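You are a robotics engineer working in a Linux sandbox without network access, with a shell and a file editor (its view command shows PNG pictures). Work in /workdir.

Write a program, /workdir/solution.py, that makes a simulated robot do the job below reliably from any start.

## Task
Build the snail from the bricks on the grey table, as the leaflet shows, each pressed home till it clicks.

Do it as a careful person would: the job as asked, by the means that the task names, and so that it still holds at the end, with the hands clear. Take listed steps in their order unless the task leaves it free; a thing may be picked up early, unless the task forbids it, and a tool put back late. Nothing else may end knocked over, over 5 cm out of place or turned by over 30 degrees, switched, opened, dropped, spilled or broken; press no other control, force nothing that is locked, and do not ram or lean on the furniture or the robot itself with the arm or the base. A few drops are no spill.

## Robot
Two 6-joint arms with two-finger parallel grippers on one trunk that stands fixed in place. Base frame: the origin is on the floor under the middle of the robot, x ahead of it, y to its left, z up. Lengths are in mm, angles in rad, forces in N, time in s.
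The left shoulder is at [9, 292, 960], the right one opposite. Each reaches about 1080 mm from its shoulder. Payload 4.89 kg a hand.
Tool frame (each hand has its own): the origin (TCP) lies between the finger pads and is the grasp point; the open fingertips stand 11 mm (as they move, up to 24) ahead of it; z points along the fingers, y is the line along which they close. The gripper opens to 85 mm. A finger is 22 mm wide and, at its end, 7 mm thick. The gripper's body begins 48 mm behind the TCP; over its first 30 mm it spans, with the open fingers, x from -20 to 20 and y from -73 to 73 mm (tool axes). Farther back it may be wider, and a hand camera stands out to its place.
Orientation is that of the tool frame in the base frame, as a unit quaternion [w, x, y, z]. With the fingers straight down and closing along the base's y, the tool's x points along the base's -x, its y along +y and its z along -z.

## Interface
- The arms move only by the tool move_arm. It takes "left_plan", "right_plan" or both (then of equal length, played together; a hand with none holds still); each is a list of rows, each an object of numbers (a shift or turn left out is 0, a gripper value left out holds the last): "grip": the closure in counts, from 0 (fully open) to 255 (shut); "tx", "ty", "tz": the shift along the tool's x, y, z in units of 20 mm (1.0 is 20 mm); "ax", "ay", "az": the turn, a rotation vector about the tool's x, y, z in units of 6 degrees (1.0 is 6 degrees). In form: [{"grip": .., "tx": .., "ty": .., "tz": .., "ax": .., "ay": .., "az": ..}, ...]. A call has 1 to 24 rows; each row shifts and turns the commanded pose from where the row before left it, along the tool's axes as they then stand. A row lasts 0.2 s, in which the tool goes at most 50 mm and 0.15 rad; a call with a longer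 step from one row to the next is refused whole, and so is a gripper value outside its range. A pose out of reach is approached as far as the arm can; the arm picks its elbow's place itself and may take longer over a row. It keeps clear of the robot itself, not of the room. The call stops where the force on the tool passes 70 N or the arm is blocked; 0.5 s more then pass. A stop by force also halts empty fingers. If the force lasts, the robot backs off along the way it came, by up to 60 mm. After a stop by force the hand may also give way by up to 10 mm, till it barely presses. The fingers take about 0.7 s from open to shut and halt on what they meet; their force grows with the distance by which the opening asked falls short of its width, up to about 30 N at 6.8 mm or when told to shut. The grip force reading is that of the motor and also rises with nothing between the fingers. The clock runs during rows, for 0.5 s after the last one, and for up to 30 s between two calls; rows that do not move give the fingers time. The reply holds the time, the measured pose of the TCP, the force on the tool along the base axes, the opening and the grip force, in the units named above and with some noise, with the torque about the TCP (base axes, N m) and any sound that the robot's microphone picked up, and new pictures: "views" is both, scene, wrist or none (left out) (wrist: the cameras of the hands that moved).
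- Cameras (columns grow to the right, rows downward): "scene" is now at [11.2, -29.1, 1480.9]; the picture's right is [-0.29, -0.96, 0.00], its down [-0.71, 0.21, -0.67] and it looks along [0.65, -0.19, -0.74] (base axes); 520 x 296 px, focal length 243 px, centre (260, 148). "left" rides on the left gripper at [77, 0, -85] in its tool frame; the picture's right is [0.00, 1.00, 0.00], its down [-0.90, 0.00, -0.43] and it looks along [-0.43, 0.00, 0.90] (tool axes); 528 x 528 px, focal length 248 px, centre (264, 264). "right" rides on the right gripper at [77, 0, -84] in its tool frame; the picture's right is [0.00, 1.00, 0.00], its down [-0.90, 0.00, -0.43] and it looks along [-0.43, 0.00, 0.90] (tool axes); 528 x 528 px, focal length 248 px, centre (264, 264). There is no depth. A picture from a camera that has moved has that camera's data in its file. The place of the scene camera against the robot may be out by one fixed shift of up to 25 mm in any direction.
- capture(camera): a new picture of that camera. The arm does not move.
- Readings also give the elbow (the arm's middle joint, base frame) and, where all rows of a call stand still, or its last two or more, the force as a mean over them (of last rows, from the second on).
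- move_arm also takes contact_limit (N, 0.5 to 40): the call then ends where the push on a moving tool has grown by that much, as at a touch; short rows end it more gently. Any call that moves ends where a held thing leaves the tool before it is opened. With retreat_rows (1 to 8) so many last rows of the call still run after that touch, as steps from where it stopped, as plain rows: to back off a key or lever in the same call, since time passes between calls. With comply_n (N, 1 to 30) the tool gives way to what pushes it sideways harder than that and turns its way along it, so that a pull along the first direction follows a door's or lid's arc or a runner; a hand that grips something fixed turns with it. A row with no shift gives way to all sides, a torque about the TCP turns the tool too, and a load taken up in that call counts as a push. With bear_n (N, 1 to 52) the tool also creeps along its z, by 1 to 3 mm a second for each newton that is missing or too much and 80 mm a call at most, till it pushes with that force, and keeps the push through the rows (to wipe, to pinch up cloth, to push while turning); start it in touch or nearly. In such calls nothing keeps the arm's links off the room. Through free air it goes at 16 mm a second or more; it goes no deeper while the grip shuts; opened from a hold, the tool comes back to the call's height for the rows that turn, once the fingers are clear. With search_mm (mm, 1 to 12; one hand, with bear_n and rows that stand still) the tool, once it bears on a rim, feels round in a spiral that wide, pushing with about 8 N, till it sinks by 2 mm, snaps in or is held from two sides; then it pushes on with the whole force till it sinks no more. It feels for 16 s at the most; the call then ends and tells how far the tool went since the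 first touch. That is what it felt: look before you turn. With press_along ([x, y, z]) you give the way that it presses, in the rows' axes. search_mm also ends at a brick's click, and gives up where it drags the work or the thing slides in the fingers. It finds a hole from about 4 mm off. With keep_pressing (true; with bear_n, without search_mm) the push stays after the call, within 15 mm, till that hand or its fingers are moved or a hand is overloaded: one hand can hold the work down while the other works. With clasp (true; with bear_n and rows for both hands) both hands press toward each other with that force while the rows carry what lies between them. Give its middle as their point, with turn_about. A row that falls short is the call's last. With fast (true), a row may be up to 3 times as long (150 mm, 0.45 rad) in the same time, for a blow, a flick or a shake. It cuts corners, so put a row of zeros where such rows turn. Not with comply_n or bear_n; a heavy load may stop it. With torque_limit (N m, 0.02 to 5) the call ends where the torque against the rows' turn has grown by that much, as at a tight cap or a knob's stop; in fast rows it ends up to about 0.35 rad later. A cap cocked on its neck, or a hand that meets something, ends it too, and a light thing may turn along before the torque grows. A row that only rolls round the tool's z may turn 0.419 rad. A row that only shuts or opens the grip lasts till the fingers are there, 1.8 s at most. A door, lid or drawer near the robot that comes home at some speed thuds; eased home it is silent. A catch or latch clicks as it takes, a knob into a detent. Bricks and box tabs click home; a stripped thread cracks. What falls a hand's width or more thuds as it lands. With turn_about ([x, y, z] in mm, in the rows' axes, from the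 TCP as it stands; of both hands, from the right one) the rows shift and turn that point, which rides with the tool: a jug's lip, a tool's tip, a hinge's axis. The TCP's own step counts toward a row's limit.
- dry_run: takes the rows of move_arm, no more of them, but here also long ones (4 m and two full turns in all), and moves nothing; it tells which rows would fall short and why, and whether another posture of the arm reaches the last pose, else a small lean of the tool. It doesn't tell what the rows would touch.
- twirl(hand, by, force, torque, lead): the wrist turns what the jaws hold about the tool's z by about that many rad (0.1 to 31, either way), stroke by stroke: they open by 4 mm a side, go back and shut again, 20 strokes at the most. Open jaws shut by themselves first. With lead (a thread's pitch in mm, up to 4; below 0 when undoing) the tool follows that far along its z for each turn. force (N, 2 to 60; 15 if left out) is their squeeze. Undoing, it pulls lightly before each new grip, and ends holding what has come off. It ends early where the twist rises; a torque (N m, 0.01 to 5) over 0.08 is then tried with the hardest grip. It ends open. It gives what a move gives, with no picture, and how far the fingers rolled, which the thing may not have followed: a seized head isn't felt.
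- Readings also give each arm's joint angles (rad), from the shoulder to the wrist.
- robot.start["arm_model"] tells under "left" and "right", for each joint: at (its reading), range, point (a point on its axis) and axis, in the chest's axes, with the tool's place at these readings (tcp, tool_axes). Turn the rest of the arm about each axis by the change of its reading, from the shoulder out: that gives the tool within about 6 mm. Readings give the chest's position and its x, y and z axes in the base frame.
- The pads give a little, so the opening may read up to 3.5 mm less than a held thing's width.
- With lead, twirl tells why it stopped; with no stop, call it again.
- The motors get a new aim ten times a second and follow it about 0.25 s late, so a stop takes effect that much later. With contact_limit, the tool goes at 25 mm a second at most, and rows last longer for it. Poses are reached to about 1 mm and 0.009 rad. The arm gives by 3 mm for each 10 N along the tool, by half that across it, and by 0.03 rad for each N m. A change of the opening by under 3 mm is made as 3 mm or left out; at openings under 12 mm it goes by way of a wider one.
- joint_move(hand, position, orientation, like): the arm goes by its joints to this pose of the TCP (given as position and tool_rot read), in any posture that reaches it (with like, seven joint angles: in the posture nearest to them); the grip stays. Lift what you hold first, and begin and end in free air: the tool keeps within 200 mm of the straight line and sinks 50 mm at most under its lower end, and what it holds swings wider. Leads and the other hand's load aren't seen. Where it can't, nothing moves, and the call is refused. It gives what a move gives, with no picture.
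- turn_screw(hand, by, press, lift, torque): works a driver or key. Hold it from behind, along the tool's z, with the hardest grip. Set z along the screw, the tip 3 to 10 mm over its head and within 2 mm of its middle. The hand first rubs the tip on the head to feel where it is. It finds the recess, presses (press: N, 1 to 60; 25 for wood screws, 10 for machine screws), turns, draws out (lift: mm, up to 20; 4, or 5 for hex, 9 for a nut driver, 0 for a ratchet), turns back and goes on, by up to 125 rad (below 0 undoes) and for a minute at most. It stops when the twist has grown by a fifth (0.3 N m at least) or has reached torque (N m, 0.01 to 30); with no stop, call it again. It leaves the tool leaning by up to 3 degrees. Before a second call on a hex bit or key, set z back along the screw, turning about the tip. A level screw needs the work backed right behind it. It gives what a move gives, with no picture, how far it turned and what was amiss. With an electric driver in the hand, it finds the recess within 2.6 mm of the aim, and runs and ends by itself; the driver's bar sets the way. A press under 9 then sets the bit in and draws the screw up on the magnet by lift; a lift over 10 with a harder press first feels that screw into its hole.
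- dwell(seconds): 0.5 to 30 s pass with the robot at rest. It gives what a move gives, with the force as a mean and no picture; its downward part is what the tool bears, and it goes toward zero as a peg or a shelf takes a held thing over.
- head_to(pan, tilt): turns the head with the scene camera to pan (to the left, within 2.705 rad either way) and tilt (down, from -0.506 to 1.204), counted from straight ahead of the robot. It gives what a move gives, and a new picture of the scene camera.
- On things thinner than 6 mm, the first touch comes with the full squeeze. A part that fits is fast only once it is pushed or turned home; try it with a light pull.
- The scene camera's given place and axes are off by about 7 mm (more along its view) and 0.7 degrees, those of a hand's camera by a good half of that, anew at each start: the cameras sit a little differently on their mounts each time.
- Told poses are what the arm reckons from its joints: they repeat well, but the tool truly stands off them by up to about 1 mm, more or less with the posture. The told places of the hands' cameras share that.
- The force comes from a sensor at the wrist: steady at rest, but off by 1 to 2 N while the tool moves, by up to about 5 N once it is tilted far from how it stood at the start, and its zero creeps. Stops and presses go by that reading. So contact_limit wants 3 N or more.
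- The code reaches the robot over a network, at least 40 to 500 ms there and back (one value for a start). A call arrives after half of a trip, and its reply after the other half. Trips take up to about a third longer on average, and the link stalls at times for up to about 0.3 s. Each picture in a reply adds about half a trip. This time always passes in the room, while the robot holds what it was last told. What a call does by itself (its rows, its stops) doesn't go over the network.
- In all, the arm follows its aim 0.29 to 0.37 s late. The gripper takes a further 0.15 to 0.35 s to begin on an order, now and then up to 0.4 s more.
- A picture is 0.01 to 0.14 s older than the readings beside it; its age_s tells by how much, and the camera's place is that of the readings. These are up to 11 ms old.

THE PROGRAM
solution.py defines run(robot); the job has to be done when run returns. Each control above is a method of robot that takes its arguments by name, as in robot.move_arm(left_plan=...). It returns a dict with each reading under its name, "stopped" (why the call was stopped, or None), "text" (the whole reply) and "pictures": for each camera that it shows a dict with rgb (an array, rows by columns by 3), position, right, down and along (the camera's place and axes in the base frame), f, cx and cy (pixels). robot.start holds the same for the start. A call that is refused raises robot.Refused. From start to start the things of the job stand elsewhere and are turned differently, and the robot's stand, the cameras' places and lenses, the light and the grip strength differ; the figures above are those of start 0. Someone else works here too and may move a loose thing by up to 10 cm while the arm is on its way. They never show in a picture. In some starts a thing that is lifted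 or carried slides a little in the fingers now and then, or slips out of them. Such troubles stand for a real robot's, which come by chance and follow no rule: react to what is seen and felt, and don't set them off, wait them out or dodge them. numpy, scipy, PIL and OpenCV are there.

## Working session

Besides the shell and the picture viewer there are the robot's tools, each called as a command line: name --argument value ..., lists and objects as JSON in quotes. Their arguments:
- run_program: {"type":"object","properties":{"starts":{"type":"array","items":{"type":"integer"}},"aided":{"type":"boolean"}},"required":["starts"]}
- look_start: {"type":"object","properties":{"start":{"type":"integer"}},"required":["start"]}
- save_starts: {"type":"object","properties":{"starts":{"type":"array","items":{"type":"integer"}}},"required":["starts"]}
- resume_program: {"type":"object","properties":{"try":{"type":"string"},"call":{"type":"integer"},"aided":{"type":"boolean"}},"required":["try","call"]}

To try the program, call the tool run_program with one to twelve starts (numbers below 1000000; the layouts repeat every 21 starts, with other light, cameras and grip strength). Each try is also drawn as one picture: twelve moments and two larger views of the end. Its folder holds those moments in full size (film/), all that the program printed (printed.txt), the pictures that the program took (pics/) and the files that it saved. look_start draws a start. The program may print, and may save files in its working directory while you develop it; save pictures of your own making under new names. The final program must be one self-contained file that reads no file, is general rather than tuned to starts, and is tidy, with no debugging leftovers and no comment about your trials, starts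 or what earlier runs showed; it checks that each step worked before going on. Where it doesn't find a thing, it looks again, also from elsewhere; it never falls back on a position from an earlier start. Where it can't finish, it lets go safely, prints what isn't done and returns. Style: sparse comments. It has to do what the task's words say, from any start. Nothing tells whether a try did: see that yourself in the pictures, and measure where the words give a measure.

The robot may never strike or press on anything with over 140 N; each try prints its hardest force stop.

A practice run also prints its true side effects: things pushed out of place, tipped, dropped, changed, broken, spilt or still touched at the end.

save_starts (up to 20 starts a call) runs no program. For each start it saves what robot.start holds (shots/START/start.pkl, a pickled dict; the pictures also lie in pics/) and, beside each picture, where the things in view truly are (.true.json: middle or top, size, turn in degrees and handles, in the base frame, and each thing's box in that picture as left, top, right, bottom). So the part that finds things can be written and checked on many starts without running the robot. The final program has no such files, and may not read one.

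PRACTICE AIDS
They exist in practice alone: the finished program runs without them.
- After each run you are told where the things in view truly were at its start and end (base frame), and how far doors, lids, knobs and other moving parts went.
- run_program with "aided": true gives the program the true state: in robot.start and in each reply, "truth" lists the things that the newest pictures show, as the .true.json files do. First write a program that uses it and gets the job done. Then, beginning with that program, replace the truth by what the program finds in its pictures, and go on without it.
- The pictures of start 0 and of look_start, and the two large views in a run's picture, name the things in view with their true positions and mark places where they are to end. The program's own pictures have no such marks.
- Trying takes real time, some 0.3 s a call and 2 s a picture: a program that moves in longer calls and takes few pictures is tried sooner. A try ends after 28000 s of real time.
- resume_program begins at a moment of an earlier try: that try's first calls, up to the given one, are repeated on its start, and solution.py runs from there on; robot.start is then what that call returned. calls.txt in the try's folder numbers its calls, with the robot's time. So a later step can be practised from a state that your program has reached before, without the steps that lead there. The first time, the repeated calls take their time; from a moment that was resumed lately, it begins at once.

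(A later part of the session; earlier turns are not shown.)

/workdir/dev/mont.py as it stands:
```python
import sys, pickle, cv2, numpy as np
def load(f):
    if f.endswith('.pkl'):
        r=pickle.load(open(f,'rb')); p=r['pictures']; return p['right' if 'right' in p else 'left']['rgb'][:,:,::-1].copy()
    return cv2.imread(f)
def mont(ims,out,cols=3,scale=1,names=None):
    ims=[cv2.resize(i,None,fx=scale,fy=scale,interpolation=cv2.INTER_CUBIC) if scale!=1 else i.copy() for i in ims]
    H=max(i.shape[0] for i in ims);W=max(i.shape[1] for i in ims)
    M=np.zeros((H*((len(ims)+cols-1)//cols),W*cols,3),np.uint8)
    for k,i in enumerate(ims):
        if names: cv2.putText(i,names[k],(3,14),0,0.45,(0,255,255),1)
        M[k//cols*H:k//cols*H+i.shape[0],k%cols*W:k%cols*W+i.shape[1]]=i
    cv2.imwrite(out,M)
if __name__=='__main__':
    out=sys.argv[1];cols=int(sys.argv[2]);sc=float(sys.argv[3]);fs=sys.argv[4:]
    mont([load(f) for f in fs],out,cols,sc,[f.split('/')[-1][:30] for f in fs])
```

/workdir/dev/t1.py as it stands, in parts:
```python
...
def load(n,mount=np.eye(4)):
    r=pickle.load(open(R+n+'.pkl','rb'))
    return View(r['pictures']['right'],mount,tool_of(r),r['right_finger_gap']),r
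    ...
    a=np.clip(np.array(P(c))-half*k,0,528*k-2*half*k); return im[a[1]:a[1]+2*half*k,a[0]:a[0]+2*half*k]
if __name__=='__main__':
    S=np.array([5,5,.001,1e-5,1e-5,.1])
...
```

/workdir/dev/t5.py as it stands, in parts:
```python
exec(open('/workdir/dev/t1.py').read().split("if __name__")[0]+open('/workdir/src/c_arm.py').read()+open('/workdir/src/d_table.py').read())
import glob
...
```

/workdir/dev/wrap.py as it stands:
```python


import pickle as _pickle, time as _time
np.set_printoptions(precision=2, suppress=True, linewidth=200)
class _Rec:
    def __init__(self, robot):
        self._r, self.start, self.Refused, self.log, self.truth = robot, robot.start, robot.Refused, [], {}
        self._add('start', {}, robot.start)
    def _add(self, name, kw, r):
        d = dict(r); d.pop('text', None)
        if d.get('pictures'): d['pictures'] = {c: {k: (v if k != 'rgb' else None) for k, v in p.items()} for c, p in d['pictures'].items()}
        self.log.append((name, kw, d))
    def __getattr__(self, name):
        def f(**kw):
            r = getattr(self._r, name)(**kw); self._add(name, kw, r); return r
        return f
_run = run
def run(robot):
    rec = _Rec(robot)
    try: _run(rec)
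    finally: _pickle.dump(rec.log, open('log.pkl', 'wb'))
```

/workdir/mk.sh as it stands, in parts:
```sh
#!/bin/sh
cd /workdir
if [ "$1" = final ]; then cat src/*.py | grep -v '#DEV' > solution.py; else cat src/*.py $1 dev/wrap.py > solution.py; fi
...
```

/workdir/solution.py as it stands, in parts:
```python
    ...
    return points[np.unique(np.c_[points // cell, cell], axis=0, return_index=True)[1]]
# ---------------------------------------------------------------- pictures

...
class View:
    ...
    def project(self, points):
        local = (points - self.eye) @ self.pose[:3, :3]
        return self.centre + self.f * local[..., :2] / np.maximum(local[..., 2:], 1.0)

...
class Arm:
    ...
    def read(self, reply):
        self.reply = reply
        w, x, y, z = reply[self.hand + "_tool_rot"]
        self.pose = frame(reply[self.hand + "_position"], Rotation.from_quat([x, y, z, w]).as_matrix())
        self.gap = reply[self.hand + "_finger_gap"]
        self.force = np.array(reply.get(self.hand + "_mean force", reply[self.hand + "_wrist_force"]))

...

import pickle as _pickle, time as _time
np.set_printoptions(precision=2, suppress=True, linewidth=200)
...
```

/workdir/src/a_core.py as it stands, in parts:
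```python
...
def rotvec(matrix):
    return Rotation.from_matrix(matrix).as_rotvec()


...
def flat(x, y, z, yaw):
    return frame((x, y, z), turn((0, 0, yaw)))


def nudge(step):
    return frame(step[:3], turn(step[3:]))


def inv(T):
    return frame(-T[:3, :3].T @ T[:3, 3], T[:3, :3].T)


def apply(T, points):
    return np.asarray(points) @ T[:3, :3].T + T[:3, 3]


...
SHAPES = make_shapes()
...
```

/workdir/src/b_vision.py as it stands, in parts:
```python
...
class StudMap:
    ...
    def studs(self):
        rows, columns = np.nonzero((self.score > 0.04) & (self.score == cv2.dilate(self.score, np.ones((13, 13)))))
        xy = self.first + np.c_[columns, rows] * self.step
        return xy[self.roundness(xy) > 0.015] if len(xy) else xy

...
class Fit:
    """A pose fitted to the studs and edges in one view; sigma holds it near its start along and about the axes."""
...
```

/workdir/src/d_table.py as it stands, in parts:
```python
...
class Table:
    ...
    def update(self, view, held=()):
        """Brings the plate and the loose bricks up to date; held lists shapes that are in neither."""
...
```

```bash
cd /workdir; cat > dev/replay.py <<'EOF'
"""python dev/replay.py RUN [stop_call]: replays the try's own solution.py (or CUR=1: the current one) on its replies."""
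import sys, os, pickle, glob, cv2, numpy as np
sys.path[:0]=['/workdir','/workdir/dev']
class End(Exception): pass
def loadlog(run):
    d=glob.glob(f'/workdir/runs/{int(run):03d}_*')[0]; log=pickle.load(open(d+'/log.pkl','rb'))
    files={c:sorted(glob.glob(f'{d}/pics/*_{c}.png'),key=lambda f:int(os.path.basename(f).split('_')[0])) for c in('left','right','scene')}
    for n,k,r in log:
        for c,p in (r.get('pictures') or {}).items(): p['file']=files[c].pop(0)
    return d,log
def rgb(r):
    for p in (r.get('pictures') or {}).values():
        if p['rgb'] is None: p['rgb']=cv2.imread(p['file'])[:,:,::-1].copy()
    return r
class Robot:
    class Refused(Exception): pass
    def __init__(s,log,stop=10**9): s.log,s.k,s.stop=log,0,stop; s.start=rgb(log[0][2])
    def __getattr__(s,name):
        def f(**kw):
            s.k+=1
            if s.k>=len(s.log) or s.k>s.stop: raise End()
            n,k,r=s.log[s.k]
            if n!=name or set(k)!=set(kw): print('DIVERGED at',s.k,n,name); raise End()
            return rgb(r)
        return f
def play(run,stop=10**9,cur=False,patch=None):
    d,log=loadlog(run); src=open('/workdir/solution.py' if cur else d+'/solution.py').read().split('import pickle as _pickle')[0]
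    G={}; exec(compile(src,'sol','exec'),G); np.set_printoptions(precision=2,suppress=True,linewidth=200)
    init=G['Builder'].__init__
    def i2(self,*a): init(self,*a); G['B']=self
    G['Builder'].__init__=i2; G['rob']=Robot(log,stop)
    if patch: patch(G)
    try: G['run'](G['rob'])
    except End: pass
    except Exception as e: print('EXC',repr(e))
    return G
def calls(run,a=0,b=10**9):
    d,log=loadlog(run)
    for i,(n,k,r) in list(enumerate(log))[a:b]:
        if n=='start': continue
        h='left' if 'left_plan' in k else 'right'; rows=k.get(h+'_plan',[]); o={x:y for x,y in k.items() if 'plan' not in x and x!='views'}
        g=[x['grip'] for x in rows if 'grip' in x]
        print(i,n[:4],len(rows),*(['g',g[0]] if g else []),*o.values(),r.get(h+'_position'),r.get(h+'_finger_gap'),r.get(h+'_wrist_force'),r.get('heard') or '',(r.get('stopped') or '')[20:70],'PIC' if r.get('pictures') else '')
def pics(run,ks,out='/workdir/pics/m1.png',cols=3,scale=1,crop=None):
    from mont import mont
    d,log=loadlog(run); ims=[cv2.imread(list(log[k][2]['pictures'].values())[-1]['file']) for k in ks]
    if crop: ims=[i[crop[1]:crop[3],crop[0]:crop[2]] for i in ims]
    mont(ims,out,cols,scale,[str(k) for k in ks])
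def draw(v,fits,c=None,half=80,k=4):
    im=v.rgb[:,:,::-1].astype(np.uint8).copy(); im[v.free==0,2]+=40
    im=cv2.resize(im,None,fx=k,fy=k,interpolation=cv2.INTER_CUBIC)
    P=lambda p:tuple(((np.array(p)+0.5)*k-0.5).round().astype(int).tolist())
    for f in fits:
        pts,nr,px,st,e,s=f.dbg
        for p,q,s_ in zip(v.project(pts@f.T[:3,:3].T+f.T[:3,3]),px,st):
            cv2.circle(im,P(p),1,(255,255,0),-1)
            if s_: cv2.circle(im,P(q),1,(0,0,255),-1)
        for p in f.pixels: cv2.circle(im,P(p),2,(0,255,255),-1)
    if c is None: return im
    a=np.clip(np.array(P(c))-half*k,0,528*k-2*half*k); return im[a[1]:a[1]+2*half*k,a[0]:a[0]+2*half*k]
def spy(G):
    """records every Fit in G['fits'] as (call, view, shape name, fit)"""
    G['fits']=[]; init=G['Fit'].__init__; names={id(s):n for n,s in G['SHAPES'].items()}
    def i2(self,view,shape,*a,**k): init(self,view,shape,*a,**k); G['fits'].append((G['rob'].k,view,names.get(id(shape)),self)); del G['fits'][:-150]
    G['Fit'].__init__=i2
if __name__=='__main__':
    a=sys.argv
    if a[1]=='calls': calls(a[2],*map(int,a[3:]))
    elif a[1]=='pics': pics(a[2],[int(x) for x in a[3:]])
    else: play(a[1],*map(int,a[2:]),cur=bool(os.environ.get('CUR')))
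EOF
python dev/replay.py calls 8 0 58
```

```text
1 move 7 [329.6, 130.7, 1249.8] 85.3 [-0.8, 0.7, 0.4]   
2 move 6 [571.4, -534.3, 1088.0] 85.3 [-0.3, -0.8, -0.8]   PIC
3 move 4 [522.7, -446.9, 1088.3] 85.3 [0.0, -1.0, -0.7]   PIC
4 move 12 g 0 [845.7, -282.7, 856.4] 85.3 [-0.1, -0.3, 0.1]   PIC
5 move 3 g 255 [820.6, -326.8, 806.3] 0.0 [-0.4, 0.0, 0.4]   PIC
6 move 1 [820.7, -327.1, 783.5] 0.0 [-0.1, 0.0, 0.6]   
7 move 15 4 [820.7, -326.7, 774.7] 0.0 [0.5, -0.6, 0.5]  ight hand): the force on the tool changed by as mu 
8 move 1 [820.7, -327.0, 814.4] 0.0 [-0.2, 0.1, 0.1]   
9 move 7 g 0 [846.5, -298.7, 824.5] 85.3 [-0.4, -0.4, 0.3]   PIC
10 move 3 g 0 [897.2, -343.3, 849.8] 85.3 [0.1, -0.3, -0.1]   PIC
11 move 12 g 0 [818.4, -275.0, 829.7] 85.3 [0.2, -0.6, 0.0]   PIC
12 move 23 g 0 [831.2, -378.6, 829.5] 85.3 [0.0, 0.1, 0.0]   PIC
13 move 3 g 0 [847.7, -431.3, 873.0] 85.3 [-0.2, -0.2, 0.0]   PIC
14 move 5 g 0 [943.4, -550.9, 873.4] 85.3 [0.0, -0.1, -0.1]   PIC
15 move 9 g 0 [1001.1, -629.4, 858.7] 85.3 [-0.5, -0.6, -0.7]   PIC
16 move 13 g 0 [683.8, -296.3, 873.1] 85.3 [-0.3, -0.2, 0.4]   PIC
17 move 6 g 0 [564.2, -175.2, 873.7] 85.3 [0.0, -0.2, -0.2]   PIC
18 move 5 g 0 [465.3, -68.4, 873.9] 85.3 [0.4, -0.2, 0.4]   PIC
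19 move 24 g 0 [456.3, 5.5, 849.8] 85.3 [0.3, -0.1, 0.3]   
20 move 6 [454.6, 21.0, 844.4] 85.3 [-0.1, -0.2, 0.2]   PIC
21 move 6 g 0 [574.1, -100.3, 844.4] 85.3 [-0.2, -0.3, 0.0]   PIC
22 move 6 g 0 [693.9, -221.4, 844.3] 85.3 [-0.1, 0.3, 0.3]   PIC
23 move 8 g 117 [702.1, -367.3, 809.5] 46.0 [0.1, 0.0, 0.0]   PIC
24 move 1 [702.3, -367.2, 791.2] 46.0 [0.2, -0.2, 0.4]   
25 move 6 5 [702.4, -367.4, 771.7] 46.0 [0.0, -0.3, 0.2]   
26 move 1 g 255 [702.3, -367.4, 771.7] 31.5 [0.3, -0.1, 0.7]   
27 move 2 [702.4, -367.2, 810.0] 31.5 [0.3, -0.4, 0.2]   
28 move 11 [811.6, -316.4, 812.1] 31.5 [-0.2, 0.0, 0.0]   PIC
29 move 1 [812.9, -317.5, 806.7] 31.5 [0.1, -0.1, 0.3]   
30 move 7 5 [813.0, -317.3, 787.2] 31.5 [0.2, -0.3, 0.0]   PIC
31 move 1 [813.1, -316.6, 785.2] 31.5 [0.1, -0.6, 0.1]   
32 move 1 [812.1, -316.2, 785.1] 31.5 [-0.1, -0.2, 0.3]   
33 move 12 14 [812.3, -315.7, 781.3] 31.5 [0.3, -0.3, 0.9]  ight hand): the force on the tool changed by as mu PIC
34 move 1 g 117 [812.2, -315.7, 781.5] 45.6 [0.3, 0.0, 0.2]   
35 move 1 [810.2, -316.3, 809.9] 45.6 [-0.2, -0.3, 0.1]   
36 move 1 g 255 [810.2, -316.5, 809.9] 0.0 [-0.1, 0.3, -0.2]   
37 move 17 38 [810.5, -315.7, 794.1] 0.0 [-1.1, -0.3, 3.7] click ight hand): the force on the tool changed by as mu 
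38 move 1 [809.6, -315.8, 804.7] 0.0 [0.2, 0.2, -0.2]   
39 move 2 g 117 [809.7, -315.8, 804.8] 45.6 [-0.1, -0.1, -0.4]   PIC
40 move 1 [809.1, -316.0, 833.0] 45.6 [0.0, -0.1, 0.0]   
41 move 7 g 117 [579.0, -257.5, 806.9] 45.6 [0.5, -0.4, -0.2]   PIC
42 move 1 [579.0, -257.4, 789.7] 45.6 [-0.2, 0.0, 0.1]   
43 move 6 5 [579.3, -257.8, 769.2] 45.6 [0.1, -0.1, 0.3]   
44 move 1 g 255 [579.3, -257.8, 769.2] 31.5 [-0.1, 0.0, 0.6]   
45 move 2 [579.5, -257.7, 807.2] 31.5 [0.6, -0.5, 0.2]   
46 move 6 [771.5, -288.1, 808.6] 31.5 [-0.5, -0.4, 0.4]   PIC
47 move 1 [773.3, -285.4, 802.5] 31.5 [-0.1, -0.3, 0.0]   
48 move 7 5 [772.4, -285.2, 782.5] 31.5 [-0.1, 0.1, 0.2]   PIC
49 move 1 [774.5, -286.9, 781.6] 31.5 [0.0, 0.1, 0.1]   
50 move 1 [775.3, -287.0, 781.7] 31.5 [-0.2, -0.3, 0.0]   
51 move 12 14 [775.7, -286.8, 775.7] 31.5 [0.3, -0.4, 0.4] click ight hand): the force on the tool changed by as mu PIC
52 move 2 [775.2, -286.7, 781.2] 31.5 [0.2, -0.1, -0.7]   PIC
53 move 1 [774.4, -286.6, 810.6] 31.5 [-0.1, 0.1, -0.8]   
54 move 7 [571.8, -228.8, 806.4] 31.5 [0.6, -0.2, -1.0]   PIC
55 move 1 [573.1, -228.0, 787.6] 31.5 [-3.7, 0.2, 27.3] pop  
56 move 9 3 [572.5, -228.3, 788.0] 31.5 [0.3, 0.1, 2.1]  ght hand): the force on the tool changed by as muc 
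57 move 1 g 118 [571.2, -229.1, 787.7] 46.0 [-0.3, -0.2, 1.6]   
```

```bash
cd /workdir; cat > dev/q.py <<'EOF'
from replay import *
from mont import mont
G=play(8,53,patch=spy); ims=[]
for k,v,n,f in G['fits']:
    if k in(33,46,48,51,52) and n in('slope','plate','2x4'):
        print(k,n,len(f.ids),f.due,round(f.edge_share,2),f.T[:3,3])
for kk in(33,46,48,51):
    F=[(v,f) for k,v,n,f in G['fits'] if k==kk]; ims.append(draw(F[0][0],[f for v,f in F],(264,270),110,3))
mont(ims,'/workdir/pics/m1.png',2)
EOF
cd dev; python q.py
```

```text
level 740.05 mount [-1.06  3.64 -2.59] leaflet 54 [ 937.03 -286.48  740.05] -45.2 139.0 16.0 [] 56.9
take yellow 2x4 56.9
   hover (array([-0.14, -0.45,  7.  ]), np.float64(0.6525352570228965))
   pressed False [ 0.44 -0.07  3.24] 0.53
   top True (array([ 0.67, -0.14,  0.47]), np.float64(0.7672493236167782))
take yellow slope 89.2
   hover (array([-0.02, -0.18,  5.75]), np.float64(0.34891876970019453))
again: the brick has shifted in the fingers
33 2x4 6 6 0.96 [ 810.61 -315.59  750.13]
33 plate 30 30 1.0 [ 822.71 -325.46  740.49]
46 slope 1 1 0.98 [ 769.09 -286.82  779.96]
46 plate 38 39 1.0 [ 823.01 -325.34  740.6 ]
48 slope 1 1 0.96 [ 770.14 -284.35  753.48]
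48 plate 31 31 0.98 [ 823.23 -325.71  740.53]
51 slope 0 1 1.0 [ 774.9  -286.81  748.74]
51 plate 30 30 1.0 [ 823.93 -325.29  740.54]
52 slope 0 1 1.0 [ 773.61 -286.09  753.14]
```

View /workdir/pics/m1.png

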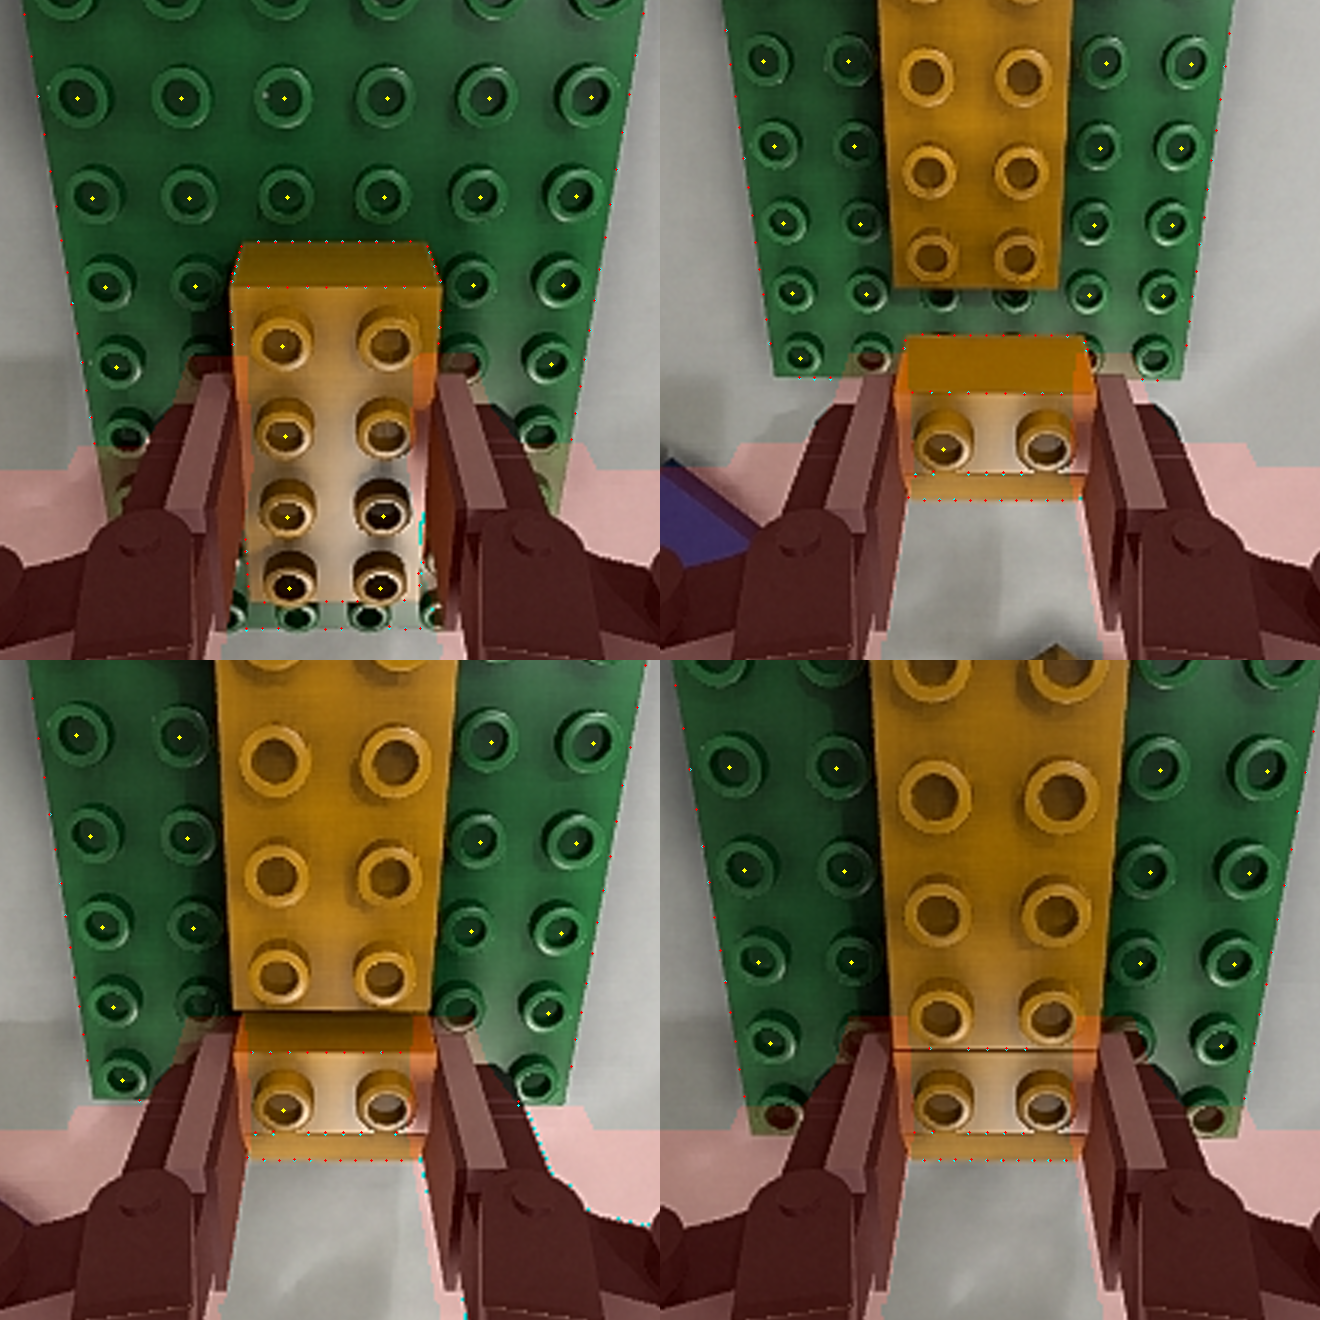

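```bash
cd /workdir; cat > dev/q.py <<'EOF'
from replay import *
from scipy.optimize import least_squares
G=play(8,53,patch=spy); globals().update({k:G[k] for k in('SHAPES','Fit','apply','inv','nudge','frame','flat','rotvec','norm')})
for k,v,n,f in list(G['fits']):
    if n=='plate' and k in(28,30,33,39,41,46,48,51):
        def sol(f,S,us,ue,free=(0,1,2,5)):
            pts,nr,px,st,e,s=f.dbg
            def P(x): z=np.zeros(6); z[list(free)]=x; return f.T@nudge(z)
            def res(x):
                o=[]
                if us: o.append((v.project(apply(P(x),S.studs[f.ids]))-f.pixels).ravel())
                if ue: o.append((((v.project(apply(P(x),pts))-px)*nr).sum(1))[st&(abs(e)<1)])
                return np.concatenate(o)
            q=least_squares(res,np.zeros(len(free))); return P(q.x),np.std(q.fun)
        S=SHAPES['plate']; Ps,sd=sol(f,S,1,0); Pe,_=sol(f,S,0,1); P6,sd6=sol(f,S,1,0,range(6))
        print(k,'plate',len(f.ids),Ps[:3,3],round(sd,2),'edges',(inv(Ps)@Pe)[:3,3],'6dof',(inv(Ps)@P6)[:3,3],rotvec((inv(Ps)@P6)[:3,:3])*1e3,round(sd6,2))
        if k>=39:
            S=SHAPES['2x4']; seat=Ps@flat(-16,0,6.4,0); g=Fit(v,S,seat,(2,2,2,.003,.003,.02))
            if len(g.ids)>3:
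                print('    2x4',len(g.ids),'all',(inv(seat)@g.T)[:3,3],'studs',(inv(seat)@sol(g,S,1,0)[0])[:3,3],'edges',(inv(seat)@sol(g,S,0,1)[0])[:3,3], 'eye',apply(inv(seat),v.eye))
                g.T=seat; print('        flat: studs',(inv(seat)@sol(g,S,1,0,(0,1,5))[0])[:3,3],'edges',(inv(seat)@sol(g,S,0,1,(0,1,5))[0])[:3,3])
EOF
cd dev; python q.py | tail -n +9
```

```text
28 plate 30 [ 822.84 -325.96  740.67] 0.14 edges [0.1  0.04 0.06] 6dof [ 0.08 -0.03 -0.19] [-3.15 -9.31  0.16] 0.1
30 plate 28 [ 822.96 -325.79  740.47] 0.16 edges [ 0.13 -0.06 -0.11] 6dof [ 0.08 -0.03 -0.26] [-3.3  -9.    0.21] 0.12
33 plate 30 [ 822.72 -325.46  740.56] 0.19 edges [ 0.04  0.01 -0.13] 6dof [ 0.07 -0.02 -0.31] [-2.81 -9.24  0.25] 0.15
39 plate 37 [ 822.9  -325.54  740.23] 0.17 edges [ 0.12 -0.02 -0.08] 6dof [ 0.04 -0.03  0.04] [-3.85 -4.45  0.14] 0.14
    2x4 8 all [0.39 0.23 0.32] studs [ 0.04  0.21 -0.21] edges [0.56 0.29 0.59] eye [ 73.29   0.45 146.85]
        flat: studs [0.08 0.2  0.  ] edges [0.3  0.28 0.  ]
41 plate 0 [ 822.9  -325.56  740.05] nan edges [0. 0. 0.] 6dof [0. 0. 0.] [0. 0. 0.] nan
46 plate 38 [ 823.01 -325.35  740.64] 0.2 edges [0.42 0.03 0.12] 6dof [-0.   -0.03  0.01] [-7.29 -1.99 -0.2 ] 0.18
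    2x4 8 all [0.05 0.16 0.24] studs [-0.01  0.13 -0.09] edges [0.68 0.21 1.63] eye [ 26.93  -1.8  149.78]
        flat: studs [-0.02  0.12  0.  ] edges [-0.06  0.22  0.  ]
48 plate 31 [ 823.2  -325.73  740.58] 0.25 edges [ 0.21  0.04 -0.04] 6dof [ 0.01 -0.01  0.03] [-5.75 -3.83 -0.01] 0.22
    2x4 8 all [0.04 0.2  0.05] studs [-0.02  0.18 -0.19] edges [0.7  0.28 1.15] eye [ 26.11   1.47 123.74]
        flat: studs [-0.03  0.16  0.  ] edges [0.06 0.25 0.  ]
51 plate 30 [ 823.91 -325.3   740.59] 0.27 edges [-574974.86     -32.15      21.84] 6dof [ 0.01 -0.01  0.  ] [-5.1  -4.02  0.04] 0.25
    2x4 7 all [0.09 0.18 0.01] studs [ 0.03  0.15 -0.21] edges [0.9  0.26 1.05] eye [ 29.08   1.65 117.02]
        flat: studs [0.01 0.14 0.  ] edges [0.25 0.24 0.  ]
numpy/_core/_methods.py:222: RuntimeWarning: Degrees of freedom <= 0 for slice
  ret = _var(a, axis=axis, dtype=dtype, out=out, ddof=ddof,
numpy/_core/_methods.py:180: RuntimeWarning: invalid value encountered in divide
  arrmean = um.true_divide(arrmean, div, out=arrmean,
numpy/_core/_methods.py:214: RuntimeWarning: invalid value encountered in scalar divide
  ret = ret.dtype.type(ret / rcount)
```

```bash
cd /workdir; ls; wc -l src/*.py dev/*.py; cat mk.sh; cat src/a_core.py
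```

```text
dev
mk.sh
pics
runs
shots
solution.py
src
start0
   191 src/a_core.py
   265 src/b_vision.py
    95 src/c_arm.py
   178 src/d_table.py
   243 src/e_hand.py
   353 src/f_build.py
    61 dev/cal0.py
    32 dev/e1.py
    44 dev/e2.py
    27 dev/e3.py
    59 dev/e4.py
    70 dev/e5.py
    31 dev/e6.py
    46 dev/lib0.py
    16 dev/mont.py
    21 dev/q.py
    70 dev/replay.py
    49 dev/t1.py
    12 dev/t2.py
    34 dev/t3.py
    26 dev/t4.py
    15 dev/t5.py
    10 dev/truth.py
    21 dev/wrap.py
  1969 total
#!/bin/sh
cd /workdir
if [ "$1" = final ]; then cat src/*.py | grep -v '#DEV' > solution.py; else cat src/*.py $1 dev/wrap.py > solution.py; fi
python -c "import solution" && wc -l solution.py
"""Builds the leaflet's snail with one arm and its hand camera. Lengths in mm, angles in rad."""
import functools
import itertools

import cv2
import numpy as np
from scipy.optimize import least_squares
from scipy.spatial import ConvexHull
from scipy.spatial.distance import cdist
from scipy.spatial.transform import Rotation

PITCH, HIGH, STUD, THICK = 16.0, 19.2, 4.2, 6.4
RING_IN, RING_OUT = 3.0, 4.7
UP = np.array([0.0, 0.0, 1.0])

# The leaflet's bricks in order: colour, kind, middle along the plate, layer, turn, where along the brick to press.
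SNAIL = [("yellow", "2x4", -16, 0, 0, 0), ("yellow", "slope", -64, 0, np.pi, -8), ("yellow", "2x3", 40, 0, 0, 0),
         ("blue", "2x4", -16, 1, 0, 0), ("yellow", "2x2", 48, 1, 0, 0),
         ("red", "2x2", -32, 2, 0, 0), ("pink", "2x2", 0, 2, 0, 0),
         ("yellow", "2x3", 56, 2, 0, -8),
         ("blue", "slope", -32, 3, np.pi, -8), ("blue", "slope", 0, 3, 0, -8),
         ("white", "round", 48, 3, 0, 0)]
HUES = {"pink": (-50, -10), "red": (-10, 16), "yellow": (16, 62), "green": (95, 180), "blue": (198, 250)}
COLOURS = ["white", *HUES]


class Mishap(Exception):
    """A step went wrong; the work goes on from a fresh look."""


class GiveUp(Exception):
    pass


# ---------------------------------------------------------------- geometry

def norm(v):
    return np.linalg.norm(v, axis=-1)


def unit(v):
    return v / np.maximum(norm(v), 1e-9)[..., None]


def wrap(angle, period=2 * np.pi):
    return (angle + period / 2) % period - period / 2


def heading(angle):
    return np.array([np.cos(angle), np.sin(angle), 0.0])


def turn(vector):
    return cv2.Rodrigues(np.array(vector, float))[0]


def rotvec(matrix):
    return Rotation.from_matrix(matrix).as_rotvec()


def frame(origin=(0, 0, 0), axes=None):
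    T = np.eye(4)
    T[:3, 3] = origin
    if axes is not None:
        T[:3, :3] = axes
    return T


def flat(x, y, z, yaw):
    return frame((x, y, z), turn((0, 0, yaw)))


def nudge(step):
    return frame(step[:3], turn(step[3:]))


def inv(T):
    return frame(-T[:3, :3].T @ T[:3, 3], T[:3, :3].T)


def apply(T, points):
    return np.asarray(points) @ T[:3, :3].T + T[:3, 3]


def yaw_of(T):
    return np.arctan2(T[1, 0], T[0, 0])


def box(xs, ys, zs):
    return np.array(list(itertools.product(xs, ys, zs)), float)


def planes_of(corners):
    return np.unique(ConvexHull(corners).equations.round(6), axis=0)


def outside(planes, points):
    """How far points lie outside a convex body, at least."""
    return (points @ planes[:, :-1].T + planes[:, -1]).max(-1)


class Shape:
    """A convex body with studs on top; the origin is the middle of its underside."""

    def __init__(self, corners, studs, symmetry):
        self.corners, self.studs, self.symmetry = corners, studs, symmetry
        self.size = np.ptp(corners, axis=0)
        hull = ConvexHull(corners)
        self.planes = planes_of(corners)
        self.outline = np.vstack([corners, (studs[:, None] + box((-3.5, 3.5), (-3.5, 3.5), [0])).reshape(-1, 3)])
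        self.outline = self.outline[ConvexHull(self.outline).vertices]
        self.middle = UP * studs[0, 2] / 2
        self.bounds = planes_of(np.vstack([corners, corners + UP * STUD * (corners[:, 2:] == self.size[2])]))
        normals, samples = hull.equations[:, :3], []
        for i, k in itertools.product(range(len(normals)), range(3)):
            j = hull.neighbors[i, k]
            if j > i and normals[i] @ normals[j] < 0.999:
                a, b = corners[np.delete(hull.simplices[i], k)]
                count = int(np.clip(norm(b - a) / 3, 1, 24))
                for s in (np.arange(count) + 0.5) / count:
                    samples.append([a + (b - a) * (0.04 + 0.92 * s), unit(b - a), normals[i], normals[j]])
        self.edge, self.tangent, self.face_a, self.face_b = np.array(samples).transpose(1, 0, 2)
        self.sharp = (self.face_a * self.face_b).sum(1) < 0.9

    def hides(self, eye, points):
        """Which points lie behind the body or a stud, all given in the shape's own frame."""
        rays = points - eye
        out = self.planes[:, :3] @ eye + self.planes[:, 3] + 0.3
        rate = rays @ self.planes[:, :3].T
        t = -out / np.where(abs(rate) < 1e-9, 1e-9, rate)
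        hidden = np.where(rate < 0, t, 0).max(1) < np.where(rate >= 0, t, 1).min(1).clip(max=1)
        for level in self.studs[0, 2] - np.array([0.3, STUD / 2]):
            t = (level - eye[2]) / np.where(abs(rays[:, 2]) < 1e-9, 1e-9, rays[:, 2])
            crossing = eye[:2] + t[:, None] * rays[:, :2]
            near = norm(crossing[:, None] - self.studs[:, :2]).min(1) < RING_OUT + 0.5
            hidden |= near & (t > 0) & (t < 1)
        return hidden


def make_shapes():
    def grid(nx, ny, height):
        return box((np.arange(nx) - (nx - 1) / 2) * PITCH, (np.arange(ny) - (ny - 1) / 2) * PITCH, [height + STUD])

    def block(nx, ny, height):
        x, y = nx * PITCH / 2 - 0.4, ny * PITCH / 2 - 0.4
        return Shape(box((-x, x), (-y, y), (0, height)), grid(nx, ny, height), np.pi / (2 if nx == ny else 1))

    r = PITCH - 0.4
    profile = [(-r, 0), (r, 0), (r, 6.8), (0, HIGH), (-r, HIGH)]
    slope = np.array([(x, y, z) for x, z in profile for y in (-r, r)])
    drum = np.array([heading(a) * (r + 0.2) + UP * z for a in np.arange(24) * np.pi / 12 for z in (0, HIGH)])
    return {"2x2": block(2, 2, HIGH), "2x3": block(3, 2, HIGH), "2x4": block(4, 2, HIGH),
            "slope": Shape(slope, grid(2, 2, HIGH)[:2], 2 * np.pi),
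            "round": Shape(drum, grid(2, 2, HIGH), np.pi / 2), "plate": block(10, 6, THICK)}


SHAPES = make_shapes()


def fingertip(gap):
    """How far the fingertips stand ahead of the TCP."""
    return float(np.interp(gap, (0, 18, 33, 48, 65, 85), (24.0, 24.2, 23.3, 21.3, 17.5, 11.0)))


def finger_parts(gap):
    """Convex parts of the gripper in the tool frame."""
    g, tip = gap / 2, fingertip(gap)
    parts = [box((-37, 37), (-32, 32), (-100, -68)), box((-20, 20), (-20, 20), (-70, -48))]
    for s in (-1, 1):
        knuckle = box((-14, 14), (s * (g + 5), s * (g + 27)), (tip - 52, tip - 35))
        parts.append(box((-11, 11), (s * g, s * (g + 7.5)), (tip - 38, tip)))
        parts.append(np.vstack([box((-8, 8), [s * (g + 8)], [tip - 8]),
                                box((-8, 8), (s * g, s * (g + 15)), [tip - 38])]))
        parts.append(np.vstack([box((-20, 20), (s * (g + 1), s * (g + 14)), (tip - 50, tip - 38)),
                                box((-20, 20), (s * 6, s * 20), [-70])]))
        parts.append(np.vstack([knuckle, box((-14, 14), (s * 50, s * (62 + gap / 8)), [tip - 92])]))
    return parts




@functools.cache
def hand_points(gap):
    """Points all over the gripper and its camera."""
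    parts = finger_parts(gap) + [box((30, 92), (-15, 15), (-110, -72)), box((-57, -30), (-25, 25), (-135, -68))]
    parts.append(np.array([heading(a) * 42 + UP * z for a in np.arange(8) * np.pi / 4 for z in (-70, -240)]))
    points = [np.linspace(a, b, int(norm(b - a) / 14) + 2) for part in parts
              for a, b in itertools.combinations(part, 2)]
    points = np.vstack(points)
    cell = np.where(points[:, 2:] > -20, 3, 12)
    return points[np.unique(np.c_[points // cell, cell], axis=0, return_index=True)[1]]
```

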